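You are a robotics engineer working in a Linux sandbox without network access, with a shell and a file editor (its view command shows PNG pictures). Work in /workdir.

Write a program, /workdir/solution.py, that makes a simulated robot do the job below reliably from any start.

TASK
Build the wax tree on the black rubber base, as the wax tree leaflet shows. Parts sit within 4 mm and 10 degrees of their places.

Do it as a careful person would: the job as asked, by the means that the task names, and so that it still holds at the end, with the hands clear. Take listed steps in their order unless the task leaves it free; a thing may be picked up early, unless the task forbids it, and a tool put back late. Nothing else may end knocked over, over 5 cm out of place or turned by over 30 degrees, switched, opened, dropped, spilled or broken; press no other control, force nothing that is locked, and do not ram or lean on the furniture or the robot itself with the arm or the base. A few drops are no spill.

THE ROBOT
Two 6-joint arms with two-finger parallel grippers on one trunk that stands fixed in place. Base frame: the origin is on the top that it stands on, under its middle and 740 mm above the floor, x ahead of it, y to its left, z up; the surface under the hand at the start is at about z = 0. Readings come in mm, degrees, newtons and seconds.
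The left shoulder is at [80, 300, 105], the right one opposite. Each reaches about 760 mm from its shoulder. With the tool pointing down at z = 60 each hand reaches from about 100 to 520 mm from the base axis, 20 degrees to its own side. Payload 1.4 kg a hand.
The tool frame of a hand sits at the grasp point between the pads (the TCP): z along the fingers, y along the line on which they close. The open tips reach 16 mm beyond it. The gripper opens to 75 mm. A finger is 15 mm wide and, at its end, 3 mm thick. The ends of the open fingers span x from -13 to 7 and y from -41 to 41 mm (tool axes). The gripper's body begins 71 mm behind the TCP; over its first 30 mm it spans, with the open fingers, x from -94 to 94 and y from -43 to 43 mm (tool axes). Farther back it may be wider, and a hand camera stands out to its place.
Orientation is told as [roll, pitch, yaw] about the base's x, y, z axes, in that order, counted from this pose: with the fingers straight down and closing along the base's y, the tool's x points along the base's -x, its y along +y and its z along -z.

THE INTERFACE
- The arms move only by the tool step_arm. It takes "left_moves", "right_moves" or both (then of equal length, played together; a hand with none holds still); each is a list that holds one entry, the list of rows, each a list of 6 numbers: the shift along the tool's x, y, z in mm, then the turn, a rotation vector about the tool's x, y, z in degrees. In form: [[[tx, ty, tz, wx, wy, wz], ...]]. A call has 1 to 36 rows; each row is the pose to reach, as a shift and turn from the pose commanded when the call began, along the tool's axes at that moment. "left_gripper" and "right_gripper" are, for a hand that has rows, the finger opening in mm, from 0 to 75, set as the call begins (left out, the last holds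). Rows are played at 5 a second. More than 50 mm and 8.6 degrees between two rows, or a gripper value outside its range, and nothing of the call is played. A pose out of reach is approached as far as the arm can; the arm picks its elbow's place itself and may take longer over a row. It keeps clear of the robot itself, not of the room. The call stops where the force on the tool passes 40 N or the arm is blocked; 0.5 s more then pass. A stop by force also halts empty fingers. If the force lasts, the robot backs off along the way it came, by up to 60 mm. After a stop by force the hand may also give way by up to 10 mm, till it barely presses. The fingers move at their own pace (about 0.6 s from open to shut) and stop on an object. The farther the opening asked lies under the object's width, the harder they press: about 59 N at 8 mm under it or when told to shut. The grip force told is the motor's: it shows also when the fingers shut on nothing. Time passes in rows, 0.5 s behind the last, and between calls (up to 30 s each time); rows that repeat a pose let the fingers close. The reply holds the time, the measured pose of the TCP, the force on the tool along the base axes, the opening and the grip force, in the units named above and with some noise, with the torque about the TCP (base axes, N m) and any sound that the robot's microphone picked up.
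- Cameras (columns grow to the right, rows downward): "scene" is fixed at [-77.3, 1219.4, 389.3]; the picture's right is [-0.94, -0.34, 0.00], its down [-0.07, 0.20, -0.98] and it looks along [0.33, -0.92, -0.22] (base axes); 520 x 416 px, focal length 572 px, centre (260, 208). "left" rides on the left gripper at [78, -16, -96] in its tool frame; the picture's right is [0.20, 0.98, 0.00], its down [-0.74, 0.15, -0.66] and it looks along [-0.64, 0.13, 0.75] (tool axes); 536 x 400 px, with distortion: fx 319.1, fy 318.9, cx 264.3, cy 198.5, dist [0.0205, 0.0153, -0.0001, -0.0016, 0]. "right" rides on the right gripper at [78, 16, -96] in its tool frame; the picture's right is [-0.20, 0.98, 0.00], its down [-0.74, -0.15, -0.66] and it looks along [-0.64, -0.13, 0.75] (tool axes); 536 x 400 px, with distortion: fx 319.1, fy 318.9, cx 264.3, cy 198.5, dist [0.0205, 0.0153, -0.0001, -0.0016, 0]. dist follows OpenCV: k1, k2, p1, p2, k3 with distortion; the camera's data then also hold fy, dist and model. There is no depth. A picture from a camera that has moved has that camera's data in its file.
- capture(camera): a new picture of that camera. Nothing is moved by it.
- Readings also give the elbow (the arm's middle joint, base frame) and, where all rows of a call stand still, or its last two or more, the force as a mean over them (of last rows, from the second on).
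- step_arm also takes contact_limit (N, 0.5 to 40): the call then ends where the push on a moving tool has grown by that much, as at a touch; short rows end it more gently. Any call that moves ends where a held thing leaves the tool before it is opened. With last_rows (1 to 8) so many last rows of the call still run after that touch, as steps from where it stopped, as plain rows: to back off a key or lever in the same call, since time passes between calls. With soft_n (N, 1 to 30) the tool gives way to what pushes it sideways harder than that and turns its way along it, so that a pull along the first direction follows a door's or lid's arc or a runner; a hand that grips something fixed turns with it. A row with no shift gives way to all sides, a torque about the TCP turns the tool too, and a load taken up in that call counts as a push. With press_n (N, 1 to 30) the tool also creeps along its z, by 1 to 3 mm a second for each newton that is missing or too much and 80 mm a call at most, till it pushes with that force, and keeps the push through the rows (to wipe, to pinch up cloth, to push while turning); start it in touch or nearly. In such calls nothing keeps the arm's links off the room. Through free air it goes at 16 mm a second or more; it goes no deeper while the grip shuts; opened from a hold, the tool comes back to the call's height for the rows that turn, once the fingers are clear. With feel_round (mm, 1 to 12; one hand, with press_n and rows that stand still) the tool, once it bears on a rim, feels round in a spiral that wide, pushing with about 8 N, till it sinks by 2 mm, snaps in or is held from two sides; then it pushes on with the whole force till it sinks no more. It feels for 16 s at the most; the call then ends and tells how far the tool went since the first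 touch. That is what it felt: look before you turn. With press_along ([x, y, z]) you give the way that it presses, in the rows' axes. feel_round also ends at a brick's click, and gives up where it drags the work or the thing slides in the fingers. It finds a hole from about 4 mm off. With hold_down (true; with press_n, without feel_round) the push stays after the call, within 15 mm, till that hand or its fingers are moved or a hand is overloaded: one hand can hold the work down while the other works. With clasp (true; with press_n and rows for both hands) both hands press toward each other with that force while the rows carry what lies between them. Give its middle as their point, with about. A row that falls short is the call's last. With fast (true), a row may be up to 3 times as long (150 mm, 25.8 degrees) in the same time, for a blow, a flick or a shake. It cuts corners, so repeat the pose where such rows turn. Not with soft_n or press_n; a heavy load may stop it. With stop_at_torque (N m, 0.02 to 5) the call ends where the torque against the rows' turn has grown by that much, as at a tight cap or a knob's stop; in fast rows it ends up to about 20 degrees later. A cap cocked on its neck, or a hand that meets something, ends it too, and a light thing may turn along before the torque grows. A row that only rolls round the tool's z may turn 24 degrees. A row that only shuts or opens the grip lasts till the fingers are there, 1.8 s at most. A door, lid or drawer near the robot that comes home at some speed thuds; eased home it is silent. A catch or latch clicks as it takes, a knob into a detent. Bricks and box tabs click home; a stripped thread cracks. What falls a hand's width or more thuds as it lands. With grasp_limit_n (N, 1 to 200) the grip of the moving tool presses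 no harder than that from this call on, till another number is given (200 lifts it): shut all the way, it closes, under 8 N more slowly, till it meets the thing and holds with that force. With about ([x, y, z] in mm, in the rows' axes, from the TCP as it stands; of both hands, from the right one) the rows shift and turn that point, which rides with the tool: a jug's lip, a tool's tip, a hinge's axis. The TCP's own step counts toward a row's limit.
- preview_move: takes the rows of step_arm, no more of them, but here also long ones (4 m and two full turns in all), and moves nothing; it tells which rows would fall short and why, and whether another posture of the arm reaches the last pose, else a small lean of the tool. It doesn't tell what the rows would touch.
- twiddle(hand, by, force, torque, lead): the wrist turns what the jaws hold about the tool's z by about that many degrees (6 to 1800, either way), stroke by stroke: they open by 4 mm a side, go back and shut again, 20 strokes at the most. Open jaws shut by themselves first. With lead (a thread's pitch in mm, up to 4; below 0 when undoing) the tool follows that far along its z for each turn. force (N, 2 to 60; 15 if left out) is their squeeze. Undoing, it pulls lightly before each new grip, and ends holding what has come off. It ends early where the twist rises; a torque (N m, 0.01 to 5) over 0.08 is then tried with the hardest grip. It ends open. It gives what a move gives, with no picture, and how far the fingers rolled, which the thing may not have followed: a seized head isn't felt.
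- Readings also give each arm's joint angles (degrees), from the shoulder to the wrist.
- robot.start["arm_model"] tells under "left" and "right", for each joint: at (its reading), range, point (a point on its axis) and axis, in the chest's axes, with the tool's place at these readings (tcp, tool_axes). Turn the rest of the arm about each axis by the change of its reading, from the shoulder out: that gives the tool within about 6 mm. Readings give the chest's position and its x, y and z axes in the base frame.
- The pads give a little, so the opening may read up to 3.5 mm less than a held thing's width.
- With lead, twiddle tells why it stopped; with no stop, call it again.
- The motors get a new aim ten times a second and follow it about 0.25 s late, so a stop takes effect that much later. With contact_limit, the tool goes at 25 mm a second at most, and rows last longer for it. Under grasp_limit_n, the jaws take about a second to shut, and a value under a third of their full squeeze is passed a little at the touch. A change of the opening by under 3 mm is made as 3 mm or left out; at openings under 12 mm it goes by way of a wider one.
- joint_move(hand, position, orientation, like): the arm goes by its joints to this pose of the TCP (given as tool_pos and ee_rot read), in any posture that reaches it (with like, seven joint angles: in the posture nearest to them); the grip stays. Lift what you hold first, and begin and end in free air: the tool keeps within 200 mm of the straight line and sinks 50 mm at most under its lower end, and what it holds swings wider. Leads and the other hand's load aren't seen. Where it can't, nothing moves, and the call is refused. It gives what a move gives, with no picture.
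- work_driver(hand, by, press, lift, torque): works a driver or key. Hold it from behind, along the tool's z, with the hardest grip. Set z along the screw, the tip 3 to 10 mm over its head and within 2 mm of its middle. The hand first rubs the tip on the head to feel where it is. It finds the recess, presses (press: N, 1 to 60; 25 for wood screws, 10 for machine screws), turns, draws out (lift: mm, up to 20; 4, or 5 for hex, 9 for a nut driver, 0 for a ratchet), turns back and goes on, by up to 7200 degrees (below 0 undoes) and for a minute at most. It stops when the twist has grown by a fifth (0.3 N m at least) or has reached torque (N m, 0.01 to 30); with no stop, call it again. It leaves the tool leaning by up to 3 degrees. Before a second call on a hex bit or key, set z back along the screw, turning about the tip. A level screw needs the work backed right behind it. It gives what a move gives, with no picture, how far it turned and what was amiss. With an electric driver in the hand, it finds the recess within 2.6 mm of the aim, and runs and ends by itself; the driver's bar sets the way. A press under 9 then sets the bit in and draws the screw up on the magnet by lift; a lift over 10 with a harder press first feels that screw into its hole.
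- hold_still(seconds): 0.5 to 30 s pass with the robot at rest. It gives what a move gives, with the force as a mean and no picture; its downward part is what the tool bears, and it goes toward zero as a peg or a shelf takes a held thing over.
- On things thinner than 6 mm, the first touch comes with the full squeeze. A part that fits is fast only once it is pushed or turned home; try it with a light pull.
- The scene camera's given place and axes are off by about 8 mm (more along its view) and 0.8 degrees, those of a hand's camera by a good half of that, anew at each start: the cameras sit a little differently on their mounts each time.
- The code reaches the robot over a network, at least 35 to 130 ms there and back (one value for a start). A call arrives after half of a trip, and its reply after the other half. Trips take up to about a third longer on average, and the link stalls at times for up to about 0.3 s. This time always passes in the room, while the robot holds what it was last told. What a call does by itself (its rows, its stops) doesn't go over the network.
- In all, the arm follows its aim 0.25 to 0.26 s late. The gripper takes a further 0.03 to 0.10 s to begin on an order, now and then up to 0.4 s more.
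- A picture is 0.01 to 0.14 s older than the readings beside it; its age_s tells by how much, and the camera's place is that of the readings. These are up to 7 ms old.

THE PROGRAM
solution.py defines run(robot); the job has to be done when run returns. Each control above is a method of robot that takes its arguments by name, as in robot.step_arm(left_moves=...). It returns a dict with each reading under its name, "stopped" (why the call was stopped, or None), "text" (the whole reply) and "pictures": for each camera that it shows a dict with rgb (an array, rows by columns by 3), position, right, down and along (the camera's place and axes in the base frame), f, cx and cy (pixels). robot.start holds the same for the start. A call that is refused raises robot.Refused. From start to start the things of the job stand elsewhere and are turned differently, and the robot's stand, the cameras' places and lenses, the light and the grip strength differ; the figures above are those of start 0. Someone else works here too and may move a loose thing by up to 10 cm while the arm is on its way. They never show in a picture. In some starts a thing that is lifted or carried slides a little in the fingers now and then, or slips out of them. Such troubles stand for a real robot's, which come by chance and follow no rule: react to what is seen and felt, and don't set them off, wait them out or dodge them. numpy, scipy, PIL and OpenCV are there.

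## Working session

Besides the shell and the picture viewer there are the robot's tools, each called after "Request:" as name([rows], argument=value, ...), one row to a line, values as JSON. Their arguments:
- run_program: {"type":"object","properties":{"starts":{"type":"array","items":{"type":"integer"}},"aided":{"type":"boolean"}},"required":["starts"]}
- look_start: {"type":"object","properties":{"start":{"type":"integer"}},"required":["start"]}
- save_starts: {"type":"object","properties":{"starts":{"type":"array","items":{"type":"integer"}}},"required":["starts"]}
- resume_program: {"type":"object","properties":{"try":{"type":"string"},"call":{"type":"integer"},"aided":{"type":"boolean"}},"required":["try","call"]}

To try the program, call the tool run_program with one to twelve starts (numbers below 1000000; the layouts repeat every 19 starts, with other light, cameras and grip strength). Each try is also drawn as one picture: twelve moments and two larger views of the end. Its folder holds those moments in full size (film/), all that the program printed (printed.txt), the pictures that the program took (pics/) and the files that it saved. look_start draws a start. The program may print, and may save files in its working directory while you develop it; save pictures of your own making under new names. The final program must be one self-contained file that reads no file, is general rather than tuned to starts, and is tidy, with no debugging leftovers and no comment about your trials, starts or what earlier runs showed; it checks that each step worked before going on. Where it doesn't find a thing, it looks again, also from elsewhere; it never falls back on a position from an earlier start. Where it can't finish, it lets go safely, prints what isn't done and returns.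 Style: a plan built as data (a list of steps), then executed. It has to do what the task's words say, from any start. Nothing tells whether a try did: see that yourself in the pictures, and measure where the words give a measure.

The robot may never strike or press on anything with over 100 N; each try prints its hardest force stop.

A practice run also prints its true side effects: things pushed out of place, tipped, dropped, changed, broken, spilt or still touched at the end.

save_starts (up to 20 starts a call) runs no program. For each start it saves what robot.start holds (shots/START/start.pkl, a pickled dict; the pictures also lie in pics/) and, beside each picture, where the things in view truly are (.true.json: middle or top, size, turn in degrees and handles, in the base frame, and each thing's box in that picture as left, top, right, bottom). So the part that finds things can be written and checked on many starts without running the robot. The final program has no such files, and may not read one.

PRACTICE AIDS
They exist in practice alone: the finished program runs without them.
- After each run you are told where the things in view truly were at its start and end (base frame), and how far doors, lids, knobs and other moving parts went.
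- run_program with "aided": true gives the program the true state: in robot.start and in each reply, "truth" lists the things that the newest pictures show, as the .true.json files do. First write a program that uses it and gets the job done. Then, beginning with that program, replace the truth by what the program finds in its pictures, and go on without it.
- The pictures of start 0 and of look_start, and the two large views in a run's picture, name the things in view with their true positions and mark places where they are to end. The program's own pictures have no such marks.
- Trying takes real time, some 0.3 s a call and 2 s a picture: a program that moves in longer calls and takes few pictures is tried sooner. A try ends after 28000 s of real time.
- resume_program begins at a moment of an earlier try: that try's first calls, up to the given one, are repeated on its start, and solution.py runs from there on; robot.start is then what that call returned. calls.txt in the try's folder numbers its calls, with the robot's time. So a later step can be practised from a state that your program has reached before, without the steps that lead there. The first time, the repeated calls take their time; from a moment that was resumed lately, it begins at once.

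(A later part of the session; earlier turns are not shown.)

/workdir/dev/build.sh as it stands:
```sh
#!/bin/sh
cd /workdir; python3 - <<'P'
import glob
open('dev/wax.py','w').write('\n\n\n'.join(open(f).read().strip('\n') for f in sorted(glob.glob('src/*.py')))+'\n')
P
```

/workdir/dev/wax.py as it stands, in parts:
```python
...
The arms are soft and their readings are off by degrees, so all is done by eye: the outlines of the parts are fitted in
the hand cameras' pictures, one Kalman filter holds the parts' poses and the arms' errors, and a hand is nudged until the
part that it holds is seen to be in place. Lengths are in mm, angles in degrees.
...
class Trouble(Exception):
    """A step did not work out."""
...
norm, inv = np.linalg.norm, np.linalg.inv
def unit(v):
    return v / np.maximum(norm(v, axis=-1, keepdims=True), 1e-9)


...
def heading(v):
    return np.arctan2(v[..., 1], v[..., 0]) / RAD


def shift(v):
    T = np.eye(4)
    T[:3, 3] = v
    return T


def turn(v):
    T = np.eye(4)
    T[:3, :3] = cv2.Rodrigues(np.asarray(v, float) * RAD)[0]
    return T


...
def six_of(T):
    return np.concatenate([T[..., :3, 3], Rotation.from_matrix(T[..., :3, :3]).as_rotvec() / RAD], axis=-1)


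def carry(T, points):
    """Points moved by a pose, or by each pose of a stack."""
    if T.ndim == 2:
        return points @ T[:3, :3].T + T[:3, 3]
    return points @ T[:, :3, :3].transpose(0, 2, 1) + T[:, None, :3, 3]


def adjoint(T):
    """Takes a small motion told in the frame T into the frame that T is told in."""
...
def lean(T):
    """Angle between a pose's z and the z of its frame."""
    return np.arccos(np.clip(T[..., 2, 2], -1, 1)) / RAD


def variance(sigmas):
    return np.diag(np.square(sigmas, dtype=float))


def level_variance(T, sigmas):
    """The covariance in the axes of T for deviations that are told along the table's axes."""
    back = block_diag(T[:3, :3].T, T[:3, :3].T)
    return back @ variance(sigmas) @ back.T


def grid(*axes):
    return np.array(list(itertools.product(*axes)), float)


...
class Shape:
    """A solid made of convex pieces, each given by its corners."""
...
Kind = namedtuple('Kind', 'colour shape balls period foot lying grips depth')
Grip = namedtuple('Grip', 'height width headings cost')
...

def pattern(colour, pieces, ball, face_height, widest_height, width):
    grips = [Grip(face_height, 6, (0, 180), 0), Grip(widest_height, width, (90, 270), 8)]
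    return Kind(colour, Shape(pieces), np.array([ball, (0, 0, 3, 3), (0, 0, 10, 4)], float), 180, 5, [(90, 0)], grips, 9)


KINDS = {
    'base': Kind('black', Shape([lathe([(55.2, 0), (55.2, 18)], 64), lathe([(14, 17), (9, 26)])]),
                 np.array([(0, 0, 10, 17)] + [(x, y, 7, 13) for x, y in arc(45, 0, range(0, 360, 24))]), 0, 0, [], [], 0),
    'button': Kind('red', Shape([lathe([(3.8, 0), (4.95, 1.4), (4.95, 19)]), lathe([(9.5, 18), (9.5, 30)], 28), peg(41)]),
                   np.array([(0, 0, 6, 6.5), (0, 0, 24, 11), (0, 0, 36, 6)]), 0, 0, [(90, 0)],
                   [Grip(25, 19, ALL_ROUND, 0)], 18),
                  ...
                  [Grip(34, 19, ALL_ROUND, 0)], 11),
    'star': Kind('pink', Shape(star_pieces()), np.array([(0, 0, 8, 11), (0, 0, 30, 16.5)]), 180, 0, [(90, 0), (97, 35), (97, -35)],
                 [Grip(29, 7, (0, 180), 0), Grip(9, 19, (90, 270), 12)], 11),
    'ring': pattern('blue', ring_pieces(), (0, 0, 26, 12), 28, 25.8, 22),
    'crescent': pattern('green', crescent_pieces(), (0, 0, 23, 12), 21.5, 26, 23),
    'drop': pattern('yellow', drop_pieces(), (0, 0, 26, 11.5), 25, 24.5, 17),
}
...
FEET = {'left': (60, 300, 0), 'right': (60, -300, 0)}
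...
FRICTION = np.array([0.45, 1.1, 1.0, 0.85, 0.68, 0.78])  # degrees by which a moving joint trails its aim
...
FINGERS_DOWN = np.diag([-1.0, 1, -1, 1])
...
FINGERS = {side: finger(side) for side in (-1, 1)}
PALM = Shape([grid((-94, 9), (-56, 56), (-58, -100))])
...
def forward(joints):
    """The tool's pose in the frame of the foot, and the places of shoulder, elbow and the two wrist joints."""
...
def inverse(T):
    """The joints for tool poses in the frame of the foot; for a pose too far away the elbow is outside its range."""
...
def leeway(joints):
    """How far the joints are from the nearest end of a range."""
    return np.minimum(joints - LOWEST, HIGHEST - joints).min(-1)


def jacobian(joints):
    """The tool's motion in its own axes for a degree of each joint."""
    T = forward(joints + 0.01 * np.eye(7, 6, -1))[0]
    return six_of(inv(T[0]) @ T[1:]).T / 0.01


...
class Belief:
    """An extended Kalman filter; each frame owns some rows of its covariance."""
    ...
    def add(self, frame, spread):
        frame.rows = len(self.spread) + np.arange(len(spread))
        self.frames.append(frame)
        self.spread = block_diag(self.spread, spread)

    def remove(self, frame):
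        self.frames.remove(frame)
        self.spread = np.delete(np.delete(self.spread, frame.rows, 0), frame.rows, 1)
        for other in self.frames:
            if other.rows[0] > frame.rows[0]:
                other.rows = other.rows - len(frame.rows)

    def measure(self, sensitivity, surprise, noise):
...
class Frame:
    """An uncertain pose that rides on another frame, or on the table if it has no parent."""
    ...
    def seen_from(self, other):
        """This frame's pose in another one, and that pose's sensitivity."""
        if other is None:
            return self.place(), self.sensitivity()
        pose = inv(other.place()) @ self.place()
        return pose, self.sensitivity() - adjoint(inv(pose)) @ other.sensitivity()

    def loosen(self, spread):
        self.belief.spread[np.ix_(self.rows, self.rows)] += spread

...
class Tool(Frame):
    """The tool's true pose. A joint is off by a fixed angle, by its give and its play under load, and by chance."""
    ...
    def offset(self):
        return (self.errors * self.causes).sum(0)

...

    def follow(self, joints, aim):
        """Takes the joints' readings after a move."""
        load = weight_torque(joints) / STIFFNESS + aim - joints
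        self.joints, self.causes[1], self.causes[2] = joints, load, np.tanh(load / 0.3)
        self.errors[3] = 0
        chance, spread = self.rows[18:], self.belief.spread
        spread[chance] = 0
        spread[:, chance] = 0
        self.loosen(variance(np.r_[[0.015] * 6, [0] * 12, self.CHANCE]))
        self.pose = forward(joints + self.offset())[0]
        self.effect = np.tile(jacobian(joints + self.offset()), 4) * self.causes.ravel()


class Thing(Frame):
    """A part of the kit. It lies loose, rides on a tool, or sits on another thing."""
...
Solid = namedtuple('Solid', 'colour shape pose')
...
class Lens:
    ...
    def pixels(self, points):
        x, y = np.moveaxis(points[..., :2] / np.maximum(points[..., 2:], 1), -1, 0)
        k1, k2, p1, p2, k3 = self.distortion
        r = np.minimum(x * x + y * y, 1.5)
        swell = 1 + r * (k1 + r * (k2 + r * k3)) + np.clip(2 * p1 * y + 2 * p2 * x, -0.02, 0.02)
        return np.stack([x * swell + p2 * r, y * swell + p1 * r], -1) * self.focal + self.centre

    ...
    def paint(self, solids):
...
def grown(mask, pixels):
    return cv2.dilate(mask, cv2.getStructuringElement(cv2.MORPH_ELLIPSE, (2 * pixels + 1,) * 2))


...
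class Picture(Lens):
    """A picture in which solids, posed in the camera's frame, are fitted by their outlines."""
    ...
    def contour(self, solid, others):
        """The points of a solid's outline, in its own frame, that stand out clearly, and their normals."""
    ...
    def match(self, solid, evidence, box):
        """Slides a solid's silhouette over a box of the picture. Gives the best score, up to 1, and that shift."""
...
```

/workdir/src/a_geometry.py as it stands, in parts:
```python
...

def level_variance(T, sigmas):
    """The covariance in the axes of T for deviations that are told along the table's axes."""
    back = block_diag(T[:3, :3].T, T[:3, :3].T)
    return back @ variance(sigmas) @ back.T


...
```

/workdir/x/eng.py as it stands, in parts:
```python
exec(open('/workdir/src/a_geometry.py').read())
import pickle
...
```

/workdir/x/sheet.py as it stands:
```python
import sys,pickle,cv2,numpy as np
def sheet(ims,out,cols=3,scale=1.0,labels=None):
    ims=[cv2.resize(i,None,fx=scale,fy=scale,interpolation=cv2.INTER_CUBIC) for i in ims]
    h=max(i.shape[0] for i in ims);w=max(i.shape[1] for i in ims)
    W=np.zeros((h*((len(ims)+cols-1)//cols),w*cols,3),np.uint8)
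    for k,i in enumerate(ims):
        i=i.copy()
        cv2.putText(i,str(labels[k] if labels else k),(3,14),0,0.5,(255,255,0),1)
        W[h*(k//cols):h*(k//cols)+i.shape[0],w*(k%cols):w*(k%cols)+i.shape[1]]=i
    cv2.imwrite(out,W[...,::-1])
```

View /workdir/v/a.png

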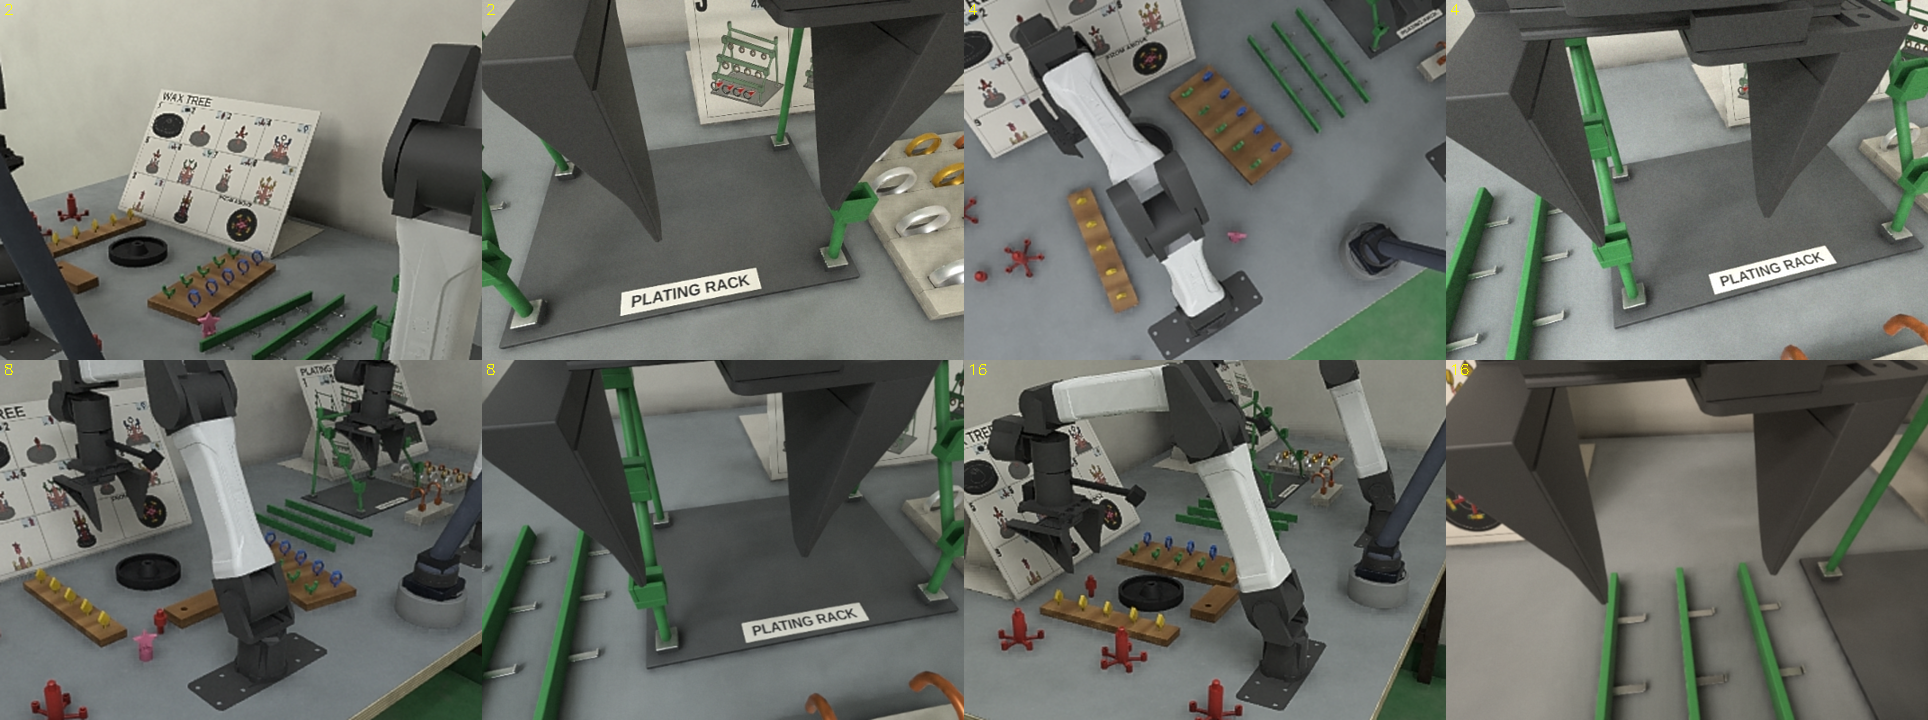

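```bash
cd /workdir && python3 - <<'E'
s=open('src/b_shapes.py').read()
s=s.replace('''def pattern(colour, pieces, ball, face_height, widest_height, width):
    grips = [Grip(face_height, 6, (0, 180), 0), Grip(widest_height, width, (90, 270), 8)]
    return Kind(colour, Shape(pieces), np.array([ball, (0, 0, 3, 3), (0, 0, 10, 4)], float), 180, 5, [(90, 0)], grips, 9)
''','''def mirrored(balls):
    return np.array([(side * x, 0, z, radius) for x, z, radius in balls for side in ((-1, 1) if x else (0,))], float)


def pattern(colour, pieces, balls, face_height, widest_height, width):
    grips = [Grip(face_height, 6, (0, 180), 0), Grip(widest_height, width, (90, 270), 8)]
    return Kind(colour, Shape(pieces), mirrored(balls + [(0, 3, 3), (0, 10, 4)]), 180, 5, [(90, 0)], grips, 9)
''')
s=s.replace("np.array([(0, 0, 8, 11), (0, 0, 30, 16.5)]), 180, 0, [(90, 0), (97, 35), (97, -35)],\n                 [Grip","mirrored([(0, 8, 11), (6, 22, 7), (9, 33, 7), (0, 41, 6)]), 180, 0,\n                 [(90, 0), (97, 35), (97, -35)], [Grip")
s=s.replace("(0, 0, 26, 12), 28","[(5.5, 21, 6), (5.5, 32, 6)], 28").replace("(0, 0, 23, 12), 21.5","[(8, 26, 5), (4, 19, 5)], 21.5").replace("(0, 0, 26, 11.5), 25","[(4, 23, 5.5), (0, 32, 5.5)], 25")
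s=s.replace("np.array([(0, 0, 6, 6.5), (0, 0, 24, 11), (0, 0, 36, 6)])","mirrored([(0, 6, 6.5), (0, 24, 11), (0, 36, 6)])")
open('src/b_shapes.py','w').write(s)
E
cat > src/f_arm.py <<'E'
# ---------------------------------------------------------------- moving an arm

class Arm:
    KICK = np.array([0.9, 1.7, 1.5, 1.3, 1.15, 1.1])  # a jerk of one row has to be this large to stir a joint
    YIELD = np.array([0.45, 0.65, 0.65, 0.35, 0.33, 0.33])  # and the joint follows this share of the rest

    def __init__(self, robot, side, belief):
        self.robot, self.side, self.stand = robot, side, shift(FEET[side])
        data = robot.start['pictures'][side]
        eye = shift(data['position'])
        eye[:3, :3] = Rotation.from_matrix(np.c_[data['right'], data['down'], data['along']]).as_matrix()
        self.foot = Frame(belief, None, self.stand, variance([2, 2, 3, 0.7, 0.9, 0.01]))
        self.tool = Tool(belief, self.foot)
        self.camera = Frame(belief, self.tool, inv(self.told(robot.start)) @ eye, variance([3, 3, 4, 0.4, 0.4, 0.4]))
        self.lens = Lens(data)
        self.kicks = np.array([self.KICK, self.KICK])
        self.held = None
        self.aim = inverse(inv(self.stand) @ self.told(robot.start))
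        self.read(robot.start)

    def told(self, reply):
        pose = shift(reply[f'{self.side}_tool_pos'])
        pose[:3, :3] = Rotation.from_euler('xyz', reply[f'{self.side}_ee_rot'], degrees=True).as_matrix()
        return pose @ FINGERS_DOWN

    def read(self, reply):
        """Takes the joints from their own readings and from the tool's, which together are finer than either."""
        self.angles, self.opening = list(reply[f'{self.side}_joint angles']), reply[f'{self.side}_opening']
        self.force = np.array(reply[f'{self.side}_contact_force'])
        mirror = 1 if self.side == 'right' else -1
        rough = (np.delete(self.angles, 2) - [0, 0, 0, 0, 90, 0]) * [mirror, 1, 1, 1, -mirror, mirror]
        weights = np.repeat([0.3, 0.75], 3)
        miss = six_of(inv(self.stand @ forward(rough)[0]) @ self.told(reply)) * weights
        rates = jacobian(rough) * weights[:, None]
        self.joints = rough + np.linalg.solve(rates.T @ rates + np.eye(6), rates.T @ miss)
        self.tool.follow(self.joints, self.aim)

    def solve(self, poses):
        """The readings at which the tool truly has these poses."""
        return inverse(inv(self.foot.place()) @ poses) - self.tool.offset()

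    def poses(self, joints):
        return self.foot.place() @ forward(joints + self.tool.offset())[0]

    def rates(self, point):
        """How a point of the tool moves and turns, along the table's axes, for a degree of each joint."""
        frame = self.tool.place() @ shift(point)
        return adjoint(shift(-frame[:3, 3]) @ self.tool.place()) @ jacobian(self.joints + self.tool.offset())

    def solids(self):
        tool = self.tool.place()
        fingers = [Solid('black', shape, tool @ shift(side * self.opening / 2 * Y)) for side, shape in FINGERS.items()]
        return fingers + [Solid('black', PALM, tool)]

    def settle(self):
        """Sets the aim to where the arm is, so that rows count from a known pose."""
        pose = self.stand @ forward(self.joints)[0]
        angles = Rotation.from_matrix((pose @ FINGERS_DOWN)[:3, :3]).as_euler('xyz', degrees=True)
        self.aim = self.joints
        try:
            self.read(self.robot.joint_move(hand=self.side, position=pose[:3, 3].tolist(), orientation=angles.tolist(),
                                            like=self.angles))
        except self.robot.Refused:
            print(f'The {self.side} arm goes on from where it is read.')

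    def play(self, rows, opening=None, **options):
        """Plays rows of joint angles, with more rows between those that lie too far apart."""
        rows = np.vstack([self.aim, *rows])
        poses = forward(rows)[0]
        steps = six_of(inv(poses[:-1]) @ poses[1:])
        parts = 1 + np.maximum(norm(steps[:, :3], axis=1) / 47, norm(steps[:, 3:], axis=1) / 8.2).astype(int)
        rows = np.vstack([np.linspace(a, b, n + 1)[1:] for a, b, n in zip(rows, rows[1:], parts)])
        if opening is not None:
            options[f'{self.side}_gripper'] = float(opening)
        for chunk in np.array_split(rows, -(-len(rows) // 36)):
            moves = six_of(inv(forward(self.aim)[0]) @ forward(chunk)[0])
            reply = self.robot.step_arm(**{f'{self.side}_moves': [moves.tolist()]}, **options)
            self.aim = chunk[-1]
            self.read(reply)
            if reply['stopped']:
                self.settle()
                raise Trouble(f"the {self.side} arm was stopped: {reply['stopped']}")

    def grip(self, opening, **options):
        self.play([self.aim] * 2, opening, **options)

    def glide(self, goal, opening=None, pace=1.0):
        """Goes to a posture, with the aim ahead of each joint by its friction."""
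        way = goal - self.joints
        poses = forward(np.linspace(self.joints, goal, 9))[0]
        steps = 8 * six_of(inv(poses[:-1]) @ poses[1:])
        count = 2 + int(max(norm(steps[:, :3], axis=1).max() / 26, norm(steps[:, 3:], axis=1).max() / 5) / pace)
        lead = FRICTION * np.sign(way) * (np.abs(way) > 0.25)
        shares = (1 - np.cos(np.linspace(0, np.pi, count + 1)[1:, None])) / 2
        self.play([self.joints + lead + shares * way, goal + lead, goal], opening)

    def nudge(self, change):
        """Turns joints by a little. Small turns are made as jerks, whose size is learnt from how far the joints follow."""
        start, sign, size = self.joints, np.sign(change), np.abs(change)
        jerked, which = size < 0.8, ((sign > 0).astype(int), np.arange(6))
        steady = change + sign * FRICTION * ~jerked
        first = np.where(jerked, sign * (self.kicks[which] + size / self.YIELD), steady)
        self.play([start + row for row in [first] + [steady] * (0 if jerked.all() else 2) + [change]])
        followed = (self.joints - start) * sign
        lesson = np.clip(0.45 * (size - followed) / self.YIELD, -0.3, 0.3) + 0.06 * (followed < 0.03)
        self.kicks[which] = np.clip(self.kicks[which] + lesson * jerked * (size > 0), 0.55 * self.KICK, 1.6 * self.KICK)

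    def mend(self, goal, point, tolerance):
        """Nudges a point of the tool toward where a goal pose has it, by those few joints that promise the most."""
        rates = self.rates(point) / np.array(tolerance)[:, None]
        error = rates @ (self.solve(goal) - self.joints)
        chosen = grid(*[(0, 1)] * 6)[1:]
        changes = chosen * (np.linalg.pinv(rates * chosen[:, None]) @ error)
        scatter = chosen * np.minimum(0.06 + 0.35 * np.abs(changes), 0.25) * norm(rates, axis=0)
        change = changes[np.argmin(((error - changes @ rates.T) ** 2 + scatter ** 2).sum(1))]
        if leeway(self.joints + change) < 0:
            raise Trouble(f'the {self.side} arm does not reach that far')
        self.nudge(change / max(1, np.abs(change).max() / 4))

    def miss(self, goal, point):
        """The shift of a point of the tool and the turn, along the table's axes, that are left to a goal pose."""
        tool = self.tool.place()
        return np.r_[carry(goal, point) - carry(tool, point), six_of(goal @ inv(tool))[3:]]
E
cat > src/g_world.py <<'E'
# ---------------------------------------------------------------- seeing

class World:
    """The arms and the things that their cameras have found."""

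    BOARD_TOP = 14
    JOLT = [5, 5, 0.5, 0.7, 0.7, 7]  # how a thing may have moved if it is not where it was
    SLIDE = [3, 0.3, 3, 3, 9, 3]  # the same for a thing in the fingers, along the tool's axes

    def __init__(self, robot):
        self.robot, self.belief, self.things = robot, Belief(), []
        self.arms = [Arm(robot, side, self.belief) for side in FEET]

    def other(self, arm):
        return self.arms[arm is self.arms[0]]

    def loose(self, name):
        """The things of a name that lie on their own and were seen there from two places."""
        return [thing for thing in self.things if thing.name == name and not thing.parent and len(thing.eyes) > 1]

    def bears(self, thing):
        return any(other.parent is thing for other in self.things)

    @staticmethod
    def root(thing):
        while isinstance(thing.parent, Thing):
            thing = thing.parent
        return thing

    def forget(self, thing):
        self.things.remove(thing)
        self.belief.remove(thing)
        for arm in self.arms:
            if arm.held is thing:
                arm.held = None

    def solids(self, arm):
        """The solids of the hands, and of each thing that may be in view, in the frame of an arm's camera."""
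        back = inv(arm.camera.place())

        def in_view(solid):
            middle = carry(solid.pose, solid.shape.middle)
            return (np.abs(middle[:2]) < middle[2] * arm.lens.centre / arm.lens.focal + 1.3 * solid.shape.radius).all()

        hands = [solid._replace(pose=back @ solid.pose) for each in self.arms for solid in each.solids()]
        things = {thing: Solid(thing.kind.colour, thing.kind.shape, back @ thing.place()) for thing in self.things}
        return list(filter(in_view, hands)), {thing: solid for thing, solid in things.items() if in_view(solid)}

    def capture(self, arm):
        return Picture(self.robot.capture(camera=arm.side)['pictures'][arm.side])

    def learn(self, rates, fit, floor):
        """The measurement that a fit amounts to, where it is no better than a floor; and how surprising it is."""
        strength, axes = np.linalg.eigh(fit.information)
        axes, strength = axes[:, strength > 1e-3].T, strength[strength > 1e-3]
        sensitivity, surprise = axes @ rates, axes @ fit.pull / strength
        noise = np.diag(1 / strength) + axes @ floor @ axes.T
        oddness = surprise @ np.linalg.solve(sensitivity @ self.belief.spread @ sensitivity.T + noise, surprise)
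        return (sensitivity, surprise, noise), oddness

    def find_fingers(self, arm):
        """Finds how a camera sits on its hand from the outline of the fingers."""
        pieces = [shape.points[piece] + side * arm.opening / 2 * Y for side, shape in FINGERS.items() for piece in shape.pieces]
        pose, rates = arm.tool.seen_from(arm.camera)
        roots = Solid('black', Shape([grid((-90, 5), (-80, 80), (-42, -100))]), pose)
        fit = self.capture(arm).fit(Solid('black', Shape(pieces), pose), rates @ self.belief.spread @ rates.T, [roots], True)
        found = fit is not None and fit.share > 0.6
        if found:
            self.belief.measure(*self.learn(rates, fit, variance([0.2] * 3 + [0.15] * 3))[0])
        return found

    def look(self, arm, explore=False):
        """Takes a picture and brings the belief up to date. Gives the things that were seen."""
        picture, eye = self.capture(arm), arm.camera.place()[:3, 3]
        ranges = {thing: norm(thing.middle() - eye) for thing in self.solids(arm)[1]}
        near = sorted((thing for thing in ranges if ranges[thing] < 450), key=ranges.get)[:None if explore else 14]
        near.sort(key=lambda thing: (len(thing.eyes) < 2, thing.misses > 0, ranges[thing] / thing.kind.shape.radius ** 0.5))
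        seen = {thing: self.track(picture, arm, thing) for thing in near}
        for thing, found in seen.items():
            if found:
                thing.misses = 0
                if all(norm(eye - before) > 40 for before in thing.eyes):
                    thing.eyes.append(eye)
            elif found is not None:
                thing.misses += 1
                if thing.misses >= min(len(thing.eyes), 3) and not thing.parent and not self.bears(thing):
                    self.forget(thing)
        if explore:
            self.discover(picture, arm)
        return [thing for thing in seen if seen[thing]]

    def hiding(self, arm, thing):
        """The solids that may hide some of a thing."""
        hands, things = self.solids(arm)
        solids = hands + [solid for other, solid in things.items() if other is not thing]
        place = thing.place()
        if thing.kind.foot and place[2, 3] < self.BOARD_TOP and lean(place) < 30:
            solids.append(Solid('wood', BOARD, inv(arm.camera.place()) @ shift(place[:3, 3] * [1, 1, 0])))
        return solids

    def track(self, picture, arm, thing, least_share=0.55):
        """Fits a thing in a picture. Gives whether it is there, or None if the picture cannot tell."""
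        kind, root = thing.kind, self.root(thing)
        pose, rates = thing.seen_from(arm.camera)
        solid, others = Solid(kind.colour, kind.shape, pose), self.hiding(arm, thing)
        spread, sight = rates @ self.belief.spread @ rates.T, inv(pose)[:3, 3]
        scale = picture.focal[0] / norm(sight)
        fit = picture.fit(solid, spread, others, search=scale * np.trace(spread[:3, :3]) ** 0.5 > 3)
        if fit is None or fit.count < 0.45 * scale * kind.shape.radius:
            return None
        plain = fit.count > 1.2 * scale * kind.shape.radius and scale > 0.9
        jolt = level_variance(root.pose, self.SLIDE if root.parent else self.JOLT)
        if fit.share < 0.75:
            effect = rates[:, root.rows]
            second = picture.fit(solid, 3 * spread + effect @ jolt @ effect.T, others, search=True)
            if second and second.share * second.count > (fit.share + 0.15) * fit.count and second.share > 0.7:
                fit = second
        if fit.share < least_share:
            return False if plain else None
        floor = variance([0.05, 0.05, 0.05, 0.25, 0.25, 0.4 if kind.period else 1000]) + 0.002 ** 2 * np.outer(sight, sight)
        measurement, oddness = self.learn(rates, fit, floor)
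        if oddness > 30:
            root.loosen(jolt)
            arm.tool.doubt()
            if len(thing.eyes) < 3:
                thing.eyes.clear()
        self.belief.measure(*measurement)
        return True

    def discover(self, picture, arm):
        """Tries to explain each patch of colour that no known thing accounts for."""
        hands, things = self.solids(arm)
        free = 1 - grown(picture.paint(hands + list(things.values())), 2)
        for colour, mask in picture.masks.items():
            mask = cv2.morphologyEx(mask, cv2.MORPH_CLOSE, np.ones((9, 9))) if colour == 'black' else mask
            patches = cv2.morphologyEx(mask.astype(np.uint8) * free, cv2.MORPH_OPEN, np.ones((9, 9) if colour == 'black' else (1, 1)))
            boxes = cv2.connectedComponentsWithStats(patches)[2][1:]
            for box in sorted(boxes[boxes[:, 4] > 70].tolist(), key=lambda box: -box[4])[:8]:
                for score, name, pose in self.guesses(picture, arm, colour, (mask - 0.5) * free, box)[:2]:
                    if score > 0.5 and self.admit(picture, arm, name, pose):
                        break

    @staticmethod
    def rests(kind):
        """The ways in which a kind stands or lies on the table or on a board, each at many headings."""
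        yield [shift(kind.foot * Z) @ turn(yaw * Z) for yaw in range(0, max(kind.period, 1), 12)]
        for tilt, roll in kind.lying:
            pose = turn(tilt * X) @ turn(roll * Z)
            pose[2, 3] = -carry(pose, kind.shape.points)[:, 2].min()
            yield [turn(yaw * Z) @ pose for yaw in range(0, 360, 15)]

    def guesses(self, picture, arm, colour, evidence, box):
        """For each way of resting, the pose that best explains a patch, as (score, name, pose); the best comes first."""
        camera, found = arm.camera.place(), []

        def put(pose, shape, pixel):
            middle, ray = carry(pose, shape.middle), camera[:3, :3] @ picture.ray(pixel)
            reach = np.clip((middle[2] - camera[2, 3]) / min(ray[2], -0.01), 60, 480)
            return shift((camera[:3, 3] + reach * ray - middle) * [1, 1, 0]) @ pose

        def slid(pose, shape):
            solid = Solid(colour, shape, inv(camera) @ pose)
            score, move = picture.match(solid, evidence, box)
            return score, put(pose, shape, picture.pixels(carry(solid.pose, shape.middle)) + move)

        centre = np.array(box[:2]) + np.array(box[2:4]) / 2
        if -430 * unit(camera[:3, :3] @ picture.ray(centre))[2] < camera[2, 3] - 30:
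            return found
        for name, kind in KINDS.items():
            for poses in self.rests(kind) if kind.colour == colour else ():
                score, pose = max((slid(put(pose, kind.shape, centre), kind.shape) for pose in poses), key=lambda pair: pair[0])
                if score > 0.3:
                    score, pose = slid(pose, kind.shape)
                    found.append((score - 0.05 * (lean(pose) > 30), name, pose))
        return sorted(found, key=lambda guess: -guess[0])

    def admit(self, picture, arm, name, pose):
        """Adds a thing if its outline fits near a guessed pose."""
        kind, camera = KINDS[name], arm.camera.place()
        resting = [0.15, 0.3, 0.3] if lean(pose) < 30 else [6, 10, 10]
        thing = Thing(self.belief, name, pose, level_variance(pose, [4, 4, *resting, 10]))
        self.things.append(thing)
        seen, rates = thing.seen_from(arm.camera)
        sight, others = inv(seen)[:3, 3], self.hiding(arm, thing)
        sight = sight / (pose[2, :3] @ sight)
        height = pose[2, :3] @ (rates @ self.belief.spread @ rates.T)[:3, :3] @ pose[2, :3]
        spread = level_variance(pose, [2, 2, 0.1, resting[1] + 1, resting[2] + 1, 10]) + height * np.outer(sight, sight)
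        fit = picture.fit(Solid(kind.colour, kind.shape, seen), spread, others, search=True)
        scale = picture.focal[0] / norm(pose[:3, 3] - camera[:3, 3])
        if fit is None or fit.share < 0.75 or fit.count < 1.1 * scale * kind.shape.radius:
            self.forget(thing)
            return False
        thing.loosen(level_variance(pose, [60, 60, 0, 0, 0, 20]))
        self.belief.measure(*self.learn(rates, fit, variance([0.3, 0.3, 0.3, 1, 1, 2 if kind.period else 1000])
                                        + np.outer(sight, sight) * 4)[0])
        thing.eyes.append(camera[:3, 3])
        return True
E
python3 - <<'E'
s=open('/workdir/src/d_belief.py').read()
s=s.replace('''    def follow(self, joints, aim):''','''    def doubt(self):
        self.loosen(variance(np.r_[[0.03] * 6, [0] * 12, self.CHANCE]))

    def follow(self, joints, aim):''')
open('/workdir/src/d_belief.py','w').write(s)
s=open('/workdir/src/b_shapes.py').read()
s+="BOARD = Shape([grid((-15, 15), (-15, 15), (0, 15.5))])  # the bit of its board round a pattern's stem\n"
open('/workdir/src/b_shapes.py','w').write(s)
E
dev/build.sh; cat > dev/util.py <<'E'
import sys,pickle,time
sys.path.insert(0,'/workdir/x');sys.path.insert(0,'/workdir/dev')
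import wax
from wax import *
from sheet import sheet
np.set_printoptions(precision=2,suppress=True,linewidth=200)
def overlay(W,arm,pic,sc=2,gamma=.8):
    im=cv2.resize((255*(pic.rgb/255)**gamma).astype(np.uint8),None,fx=sc,fy=sc,interpolation=cv2.INTER_CUBIC)
    hands,things=W.solids(arm)
    for t,s in list(things.items())+[(None,h) for h in hands]:
        P,N=pic.contour(s,W.hiding(arm,t) if t else [])
        c=(255,128,0) if t is None else (255,0,255) if t.misses else (0,255,255) if len(t.eyes)>1 else (255,255,255)
        for u in((pic.pixels(carry(s.pose,P))+.5)*sc).astype(int): im[u[1],u[0]]=c;im[u[1],u[0]-1]=c
    return im[::-1,::-1].copy()
def desc(t):
    T=t.place();return f"{t.name}({T[0,3]:.1f},{T[1,3]:.1f},{T[2,3]:.1f} y{heading(T[:3,0]):.0f} l{lean(T):.1f} e{len(t.eyes)} m{t.misses})"
E
cat > dev/t1.py <<'E'
from util import *
run=int(sys.argv[1])
L=pickle.load(open(f'../runs/005_start{run}/log.pkl','rb'))
class R: pass
r=R();r.start=pickle.load(open('../shots/0/start.pkl','rb'))
W=World(r);ims=[];done=set();lab=[]
ol=World.learn
def learn(s,rates,fit,floor):
    o=ol(s,rates,fit,floor);odd.append(f'{fit.share:.2f}/{o[1]:.0f}');return o
World.learn=learn
for i,l in enumerate(L):
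    odd=[]
    arm=W.arms[l['h']=='right'];arm.aim=inverse(inv(arm.stand)@l['cmd']);arm.read(l['read'])
    r.capture=lambda camera:{'pictures':{camera:l['pic']}}
    if arm not in done:
        c=arm.camera.pose
        if W.find_fingers(arm): done.add(arm)
        print('fingers',six_of(inv(c)@arm.camera.pose),odd)
    t=time.time();before=list(W.things);seen=W.look(arm,True)
    print(i,f'{time.time()-t:.2f}s',len(seen),' '.join(odd),'NEW',[desc(t) for t in W.things if t not in before],'LOST',[desc(t) for t in before if t not in W.things],'MISS',[t.name for t in W.things if t.misses])
    if str(i) in sys.argv[2:]: ims.append(overlay(W,arm,Picture(l['pic'])));lab.append(i)
for t in W.things: print(desc(t))
for a in W.arms: print(a.tool.errors,six_of(a.foot.pose),six_of(a.camera.pose))
if ims: sheet(ims,'../v/a.png',2,.9,lab)
E
cd dev; export OMP_NUM_THREADS=1 OPENBLAS_NUM_THREADS=1; python3 t1.py 19 0 3 | cut -c1-260
```

```text
fingers [1.12 1.64 7.26 0.15 0.19 0.06] ['0.99/4']Traceback (most recent call last):
  File "/workdir/dev/t1.py", line 19, in <module>
    t=time.time();before=list(W.things);seen=W.look(arm,True)
                                             ~~~~~~^^^^^^^^^^
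  File "/workdir/dev/wax.py", line 864, in look
    self.discover(picture, arm)
    ~~~~~~~~~~~~~^^^^^^^^^^^^^^
  File "/workdir/dev/wax.py", line 915, in discover
    if score > 0.5 and self.admit(picture, arm, name, pose):
                       ~~~~~~~~~~^^^^^^^^^^^^^^^^^^^^^^^^^^
  File "/workdir/dev/wax.py", line 962, in admit
    spread = level_variance(pose, [2, 2, 0.1, resting[1] + 1, resting[2] + 1, 10]) + height * np.outer(sight, sight)
             ~~~~~~~~~~~~~~~~~~~~~~~~~~~~~~~~~~~~~~~~~~~~~~~~~~~~~~~~~~~~~~~~~~~~~~^~~~~~~~~~~~~~~~~~~~~~~~~~~~~~~~~
ValueError: operands could not be broadcast together with shapes (6,6) (3,3) 
```

```bash
cd /workdir && python3 - <<'E'
s=open('src/g_world.py').read()
s=s.replace("0.002 ** 2 * np.outer(sight, sight)","shift_variance(0.002 * sight)").replace("height * np.outer(sight, sight)","height * shift_variance(sight)").replace("np.outer(sight, sight) * 4","shift_variance(2 * sight)")
open('src/g_world.py','w').write(s)
s=open('src/a_geometry.py').read()
s=s.replace('''def level_variance''','''def shift_variance(way):
    return np.pad(np.outer(way, way), (0, 3))


def level_variance''')
open('src/a_geometry.py','w').write(s)
E
dev/build.sh; cd dev; export OMP_NUM_THREADS=1 OPENBLAS_NUM_THREADS=1; python3 t1.py 19 0 3 | cut -c1-230
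```

```text
fingers [1.12 1.64 7.26 0.15 0.19 0.06] ['0.99/4']
0 0.48s 0 0.99/4 0.96/1 0.96/0 NEW ['wheel(424.4,335.5,-0.0 y21 l0.0 e1 m0)', 'wheel(431.0,433.0,0.0 y16 l0.0 e1 m0)'] LOST [] MISS []
1 0.20s 2 0.99/2 0.97/1 NEW [] LOST [] MISS []
2 0.34s 2 0.88/1 0.93/1 0.94/0 NEW ['star(346.9,347.0,-0.0 y39 l0.0 e1 m0)'] LOST [] MISS []
3 0.10s 3 0.97/1 0.94/1 0.93/0 NEW [] LOST [] MISS []
4 0.33s 3 0.91/1 0.85/1 0.94/2 NEW [] LOST [] MISS []
5 0.29s 3 1.00/2 0.95/2 1.00/2 0.94/0 1.00/0 1.00/0 NEW ['wheel(289.7,266.6,-0.0 y51 l0.0 e1 m0)', 'drop(296.4,167.0,5.0 y93 l0.0 e1 m0)', 'drop(342.1,169.7,5.0 y93 l0.0 e1 m0)'] LOST [] MISS []
6 0.10s 4 1.00/0 0.91/0 1.00/1 0.82/1 NEW [] LOST [] MISS []
7 0.06s 2 0.98/10 0.95/2 NEW [] LOST [] MISS []
8 0.24s 5 0.92/1 1.00/1 1.00/1 0.98/1 1.00/0 1.00/0 NEW ['drop(388.1,172.6,5.0 y91 l0.0 e1 m0)'] LOST [] MISS []
9 0.10s 4 0.83/1 0.91/0 0.98/0 0.89/1 NEW [] LOST [] MISS []
10 0.11s 1 0.98/1 NEW [] LOST [] MISS []
11 0.20s 1 0.89/0 NEW [] LOST [] MISS []
12 0.15s 1 0.92/1 NEW [] LOST [] MISS []
13 0.06s 2 0.98/0 0.98/1 NEW [] LOST [] MISS []
14 0.05s 2 0.96/1 0.97/1 NEW [] LOST [] MISS []
15 0.06s 3 0.98/1 0.99/0 0.99/1 NEW [] LOST [] MISS []
16 0.11s 5 0.95/2 0.98/1 0.98/1 1.00/0 1.00/3 NEW [] LOST [] MISS []
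17 0.11s 6 0.98/2 0.99/0 1.00/2 0.98/3 1.00/2 0.96/2 0.87/1 NEW ['drop(434.8,174.6,5.0 y94 l0.0 e1 m0)'] LOST [] MISS []
18 0.06s 3 0.99/1 0.97/3 0.97/0 NEW [] LOST [] MISS []
19 0.12s 4 0.98/2 0.97/0 0.99/1 0.97/1 NEW [] LOST [] MISS []
20 0.13s 5 0.93/0 0.93/1 1.00/2 0.94/3 1.00/1 1.00/0 1.00/0 NEW ['drop(250.2,163.6,5.0 y93 l0.0 e1 m0)', 'base(391.9,38.6,0.0 y-0 l0.0 e1 m0)'] LOST [] MISS []
21 0.13s 5 1.00/1 0.97/1 1.00/1 1.00/1 1.00/1 0.98/0 NEW ['button(153.9,176.3,-0.0 y0 l0.0 e1 m0)'] LOST [] MISS []
22 0.13s 7 1.00/3 1.00/1 1.00/3 1.00/3 1.00/5 0.93/2 0.93/0 1.00/1 NEW ['crescent(304.0,-125.8,5.0 y83 l0.0 e1 m0)'] LOST [] MISS []
23 0.10s 9 0.91/2 1.00/1 0.95/1 0.97/2 1.00/1 0.96/2 0.91/3 0.93/2 0.89/1 NEW [] LOST [] MISS []
24 0.08s 8 0.97/0 1.00/0 1.00/1 1.00/1 0.96/2 0.94/0 0.93/1 0.96/1 NEW [] LOST [] MISS []
25 0.13s 5 1.00/2 0.98/1 1.00/0 1.00/2 1.00/2 NEW [] LOST [] MISS []
26 0.10s 4 1.00/1 1.00/1 1.00/0 1.00/1 NEW [] LOST [] MISS []
27 0.15s 6 0.58/1 0.97/1 1.00/1 1.00/1 1.00/1 0.92/0 NEW [] LOST [] MISS []
28 0.09s 8 0.97/0 0.92/0 1.00/2 1.00/1 0.95/1 0.97/1 1.00/0 0.97/0 NEW [] LOST [] MISS []
29 0.13s 9 0.90/1 0.97/2 0.62/1 1.00/1 0.94/1 0.92/0 0.94/2 0.88/0 0.90/0 NEW [] LOST [] MISS []
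30 0.21s 2 0.87/0 0.84/2 0.96/0 NEW ['crescent(395.3,-133.9,5.0 y83 l0.0 e1 m0)'] LOST [] MISS []
31 0.55s 3 1.00/0 0.91/7 1.00/1 0.94/2 0.94/2 0.77/10 0.91/2 0.92/2 NEW ['crescent(442.4,-139.1,5.0 y84 l0.0 e1 m0)', 'crescent(488.4,-143.5,5.0 y84 l0.0 e1 m0)', 'ring(438.5,-190.4,5.0 y126 l0.1 e1 m0)', 'ring(391.7,-185.2,5.0 y8
32 0.07s 3 0.89/1 1.00/2 0.84/1 NEW [] LOST [] MISS []
33 0.26s 7 1.00/0 0.94/3 0.89/1 0.93/1 0.93/1 0.80/11 0.85/1 0.95/0 NEW ['ring(299.0,-175.3,5.0 y84 l0.0 e1 m0)'] LOST [] MISS []
34 0.10s 4 1.00/0 0.97/1 0.98/1 0.97/2 NEW [] LOST [] MISS []
35 0.11s 2 1.00/2 0.95/1 NEW [] LOST [] MISS []
36 0.16s 4 0.92/0 1.00/4 1.00/2 1.00/4 NEW [] LOST [] MISS []
37 0.21s 6 0.63/0 0.95/1 1.00/2 0.97/1 1.00/0 0.97/0 NEW [] LOST [] MISS []
38 0.14s 1 1.00/1 NEW [] LOST [] MISS []
39 0.15s 4 1.00/0 0.88/9 1.00/2 1.00/1 NEW [] LOST [] MISS []
40 0.12s 3 0.99/1 0.97/0 0.95/0 NEW [] LOST [] MISS []
41 0.11s 3 0.99/1 0.97/1 0.96/0 NEW [] LOST [] MISS []
42 0.07s 3 0.97/1 0.98/1 0.96/0 NEW [] LOST [] MISS []
43 0.17s 3 0.99/1 0.96/1 0.96/1 NEW [] LOST [] MISS []
44 0.12s 3 0.99/0 0.98/3 0.95/1 NEW [] LOST [] MISS []
45 0.14s 3 0.98/1 0.98/2 0.95/1 NEW [] LOST [] MISS []
46 0.13s 3 0.99/1 0.94/1 0.96/0 NEW [] LOST [] MISS []
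47 0.16s 3 0.99/0 0.96/2 0.96/0 NEW [] LOST [] MISS []
48 0.16s 3 0.99/0 0.98/1 0.96/1 NEW [] LOST [] MISS []
49 0.16s 3 0.98/0 0.98/2 0.96/0 NEW [] LOST [] MISS []
50 0.13s 2 0.99/0 0.97/0 NEW [] LOST [] MISS []
51 0.13s 2 0.99/0 0.98/0 NEW [] LOST [] MISS []
52 0.16s 3 0.99/0 1.00/1 0.98/0 NEW [] LOST [] MISS []
53 0.14s 3 0.97/0 0.92/1 0.96/0 NEW [] LOST [] MISS []
54 0.11s 2 0.98/0 0.96/0 NEW [] LOST [] MISS []
55 0.17s 2 0.99/0 0.96/0 NEW [] LOST [] MISS []
56 0.10s 2 0.98/0 0.95/0 NEW [] LOST [] MISS []
57 0.10s 2 0.98/0 0.96/0 NEW [] LOST [] MISS []
58 0.10s 2 0.98/0 0.95/0 NEW [] LOST [] MISS []
59 0.14s 2 0.97/0 0.98/0 NEW [] LOST [] MISS []
60 0.12s 2 0.98/0 0.98/0 NEW [] LOST [] MISS []
61 0.13s 2 0.98/0 0.95/0 NEW [] LOST [] MISS []
62 0.11s 2 0.97/0 0.96/0 NEW [] LOST [] MISS []
63 0.15s 2 0.98/0 0.98/0 NEW [] LOST [] MISS []
fingers [ 1.31 -5.43 -1.91 -0.17  0.34  0.02] ['0.76/5']
64 0.33s 8 0.76/5 1.00/0 0.93/7 0.95/4 0.92/523 1.00/1 0.97/1 0.98/1 0.99/1 0.95/1 1.00/1 NEW ['crescent(348.3,-131.1,5.0 y84 l0.1 e1 m0)', 'ring(342.9,-181.0,5.0 y84 l0.0 e1 m0)'] LOST [] MISS []
65 0.12s 11 0.96/3 1.00/7 0.96/3 0.92/2 1.00/3 0.80/3 0.87/1 0.97/2 0.98/4 0.89/3 0.93/5 NEW [] LOST [] MISS []
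66 0.15s 9 1.00/2 1.00/3 0.98/1 0.91/5 1.00/1 0.94/1 0.96/2 0.84/2 0.82/2 NEW [] LOST [] MISS []
67 0.18s 8 1.00/3 0.96/2 1.00/1 0.99/2 1.00/1 0.90/1 0.79/1 0.73/1 NEW [] LOST [] MISS []
68 0.21s 6 0.98/1 0.99/1 0.95/2 1.00/1 0.71/2 1.00/2 NEW [] LOST [] MISS ['ring', 'ring']
69 0.18s 9 0.98/0 1.00/2 0.98/1 0.99/1 0.96/0 0.62/1 1.00/0 0.95/1 0.92/1 NEW [] LOST [] MISS ['ring', 'ring']
70 0.12s 10 0.94/1 0.96/1 0.97/7 0.93/2 1.00/1 1.00/1 1.00/1 1.00/1 0.97/0 0.69/2 NEW [] LOST [] MISS []
71 0.16s 10 0.99/0 0.97/2 0.96/2 0.96/1 0.92/1 0.99/1 1.00/1 0.60/2 0.70/2 0.78/1 NEW [] LOST [] MISS ['ring']
72 0.28s 8 1.00/2 0.94/2 1.00/0 0.95/1 1.00/1 0.87/0 0.96/1 1.00/1 NEW [] LOST [] MISS ['ring']
73 0.10s 10 1.00/1 1.00/1 0.91/3 0.96/0 0.96/1 1.00/1 0.98/2 1.00/2 1.00/1 1.00/1 NEW [] LOST [] MISS ['ring']
74 0.12s 11 0.90/0 1.00/1 0.96/1 0.99/2 1.00/1 0.98/0 0.97/1 0.97/1 0.96/1 0.95/1 0.85/2 NEW [] LOST [] MISS []
75 0.14s 9 0.93/1 1.00/2 1.00/1 1.00/1 0.98/0 0.95/1 0.96/1 0.93/1 0.97/2 NEW [] LOST [] MISS []
76 0.11s 9 0.97/2 0.96/1 0.94/2 0.96/2 1.00/1 1.00/1 0.91/2 0.56/0 0.71/3 NEW [] LOST [] MISS []
77 0.10s 10 0.98/3 0.95/1 0.94/1 0.89/2 0.97/1 0.93/1 1.00/1 0.92/1 0.98/1 0.95/2 NEW [] LOST [] MISS []
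78 0.24s 8 0.99/1 0.99/1 0.98/3 0.89/1 0.73/1 0.90/1 0.94/1 0.88/2 0.88/14 NEW ['crescent(347.3,-267.5,5.0 y-0 l0.3 e1 m0)'] LOST [] MISS ['ring']
79 0.18s 7 0.96/1 0.98/2 0.94/1 0.99/1 0.98/1 1.00/1 0.76/1 0.85/0 NEW ['crescent(462.8,-468.2,5.0 y119 l0.0 e1 m0)'] LOST ['crescent(347.3,-267.6,5.0 y-0 l0.3 e1 m1)'] MISS []
80 0.14s 7 0.98/1 0.98/2 0.96/0 0.82/2 1.00/1 0.59/3 1.00/1 NEW [] LOST [] MISS []
81 0.20s 10 1.00/1 1.00/1 0.92/2 0.91/4 0.98/2 0.97/0 0.98/0 0.95/1 0.82/0 0.91/0 0.88/46 NEW ['crescent(394.8,-267.9,5.0 y-0 l0.5 e1 m0)'] LOST [] MISS []
82 0.10s 11 1.00/1 1.00/4 1.00/1 0.97/2 0.90/2 0.94/3 0.88/2 1.00/0 0.98/2 0.84/5 1.00/1 NEW [] LOST [] MISS []
83 0.24s 9 1.00/2 0.83/4 0.98/5 1.00/3 0.98/4 1.00/2 0.88/2 0.97/2 0.99/1 NEW [] LOST ['crescent(394.8,-267.9,5.0 y-0 l0.5 e1 m1)'] MISS []
84 0.12s 10 0.98/2 0.89/2 0.94/3 0.68/2 0.90/5 0.97/1 0.96/2 0.78/1 1.00/2 1.00/2 NEW [] LOST [] MISS []
85 0.12s 9 0.96/1 0.98/0 0.99/1 0.98/1 1.00/0 1.00/0 0.96/1 0.79/1 1.00/0 NEW [] LOST [] MISS []
86 0.16s 10 0.91/2 0.98/3 0.97/1 0.95/2 0.61/2 0.77/1 0.99/1 0.73/4 0.94/2 0.93/1 NEW [] LOST [] MISS []
87 0.25s 9 1.00/1 1.00/1 0.70/2 0.98/1 1.00/2 1.00/4 0.89/3 1.00/2 0.98/2 NEW [] LOST [] MISS []
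88 0.15s 8 0.88/0 1.00/1 0.99/0 1.00/2 0.89/1 0.96/1 0.67/3 0.90/2 NEW [] LOST [] MISS []
89 0.17s 8 0.81/1 0.86/2 0.98/2 1.00/1 0.99/1 1.00/1 0.90/1 0.94/1 NEW [] LOST [] MISS []
90 0.20s 10 1.00/1 1.00/0 0.88/2 1.00/1 1.00/2 0.97/0 1.00/1 0.86/1 0.79/0 0.76/2 NEW [] LOST [] MISS []
91 0.10s 9 1.00/0 0.98/1 1.00/2 0.99/1 0.96/2 0.88/3 0.98/1 1.00/0 0.78/0 NEW [] LOST [] MISS []
92 0.06s 4 0.84/2 0.88/2 0.94/2 0.92/0 NEW [] LOST [] MISS []
93 0.24s 4 0.91/1 0.69/2 0.77/1 0.81/2 NEW [] LOST [] MISS ['drop']
94 0.04s 3 0.93/2 0.81/1 0.86/1 NEW [] LOST [] MISS ['drop']
95 0.10s 7 0.86/1 0.68/1 0.83/1 0.71/2 0.75/7 1.00/1 0.73/1 NEW [] LOST [] MISS []
96 0.35s 7 0.88/3 0.86/1 0.80/3 0.88/2 0.88/2 0.56/5 0.69/2 NEW [] LOST [] MISS []
97 0.05s 3 0.94/1 0.97/1 0.84/1 NEW [] LOST [] MISS []
98 0.20s 6 0.84/2 0.70/1 0.72/4 0.63/3 0.71/4 0.67/2 NEW [] LOST [] MISS []
wheel(429.0,332.5,0.1 y26 l0.0 e21 m0)
wheel(426.6,430.2,0.0 y22 l0.1 e15 m0)
star(347.3,345.0,0.0 y39 l0.1 e15 m0)
wheel(290.3,265.4,-0.0 y51 l0.1 e13 m0)
drop(296.1,165.6,5.0 y93 l0.1 e11 m0)
drop(342.0,168.2,5.0 y93 l0.2 e19 m0)
drop(388.0,170.8,5.0 y93 l0.1 e18 m0)
drop(434.0,173.3,5.0 y93 l0.2 e18 m0)
drop(250.1,162.9,4.9 y94 l0.1 e9 m0)
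base(391.3,37.6,-0.0 y-0 l0.2 e32 m0)
button(153.8,176.1,-0.0 y0 l0.1 e4 m0)
crescent(302.3,-125.6,5.0 y84 l0.2 e17 m0)
crescent(394.1,-135.2,5.0 y84 l0.1 e24 m0)
crescent(439.9,-140.0,5.0 y84 l0.1 e21 m0)
crescent(485.7,-144.7,5.0 y84 l0.2 e20 m0)
ring(434.4,-189.9,5.0 y84 l0.6 e17 m0)
ring(388.6,-185.0,5.0 y84 l0.4 e21 m0)
ring(480.2,-194.6,5.1 y84 l0.5 e16 m0)
ring(296.9,-175.4,5.0 y84 l0.4 e16 m0)
crescent(348.1,-130.4,5.0 y84 l0.1 e19 m0)
ring(342.6,-180.2,5.0 y84 l0.5 e19 m0)
crescent(462.7,-468.0,5.0 y119 l0.0 e1 m0)
[[-0.55  0.27 -0.76 -1.61  1.12 -5.06]
 [-0.05 -0.05 -0.05 -0.06 -0.08 -0.04]
 [-0.17 -0.08 -0.07 -0.07 -0.08 -0.05]
 [ 0.01  0.    0.    0.01  0.02  0.04]] [ 59.21 299.97  -1.01   0.01  -0.72  -0.  ] [ 73.41 -13.5  -91.41 -34.57 -27.55  74.69]
[[-0.51  0.29 -0.07  0.43  0.57 -1.6 ]
 [-0.05 -0.06 -0.04 -0.06 -0.06 -0.04]
 [-0.18 -0.08 -0.08 -0.07 -0.1  -0.04]
 [-0.03 -0.02 -0.03 -0.02 -0.01  0.02]] [  68.6  -301.33   -1.19   -0.03   -1.03    0.  ] [ 82.73  18.21 -95.34 -29.73 -36.12  96.69]
```

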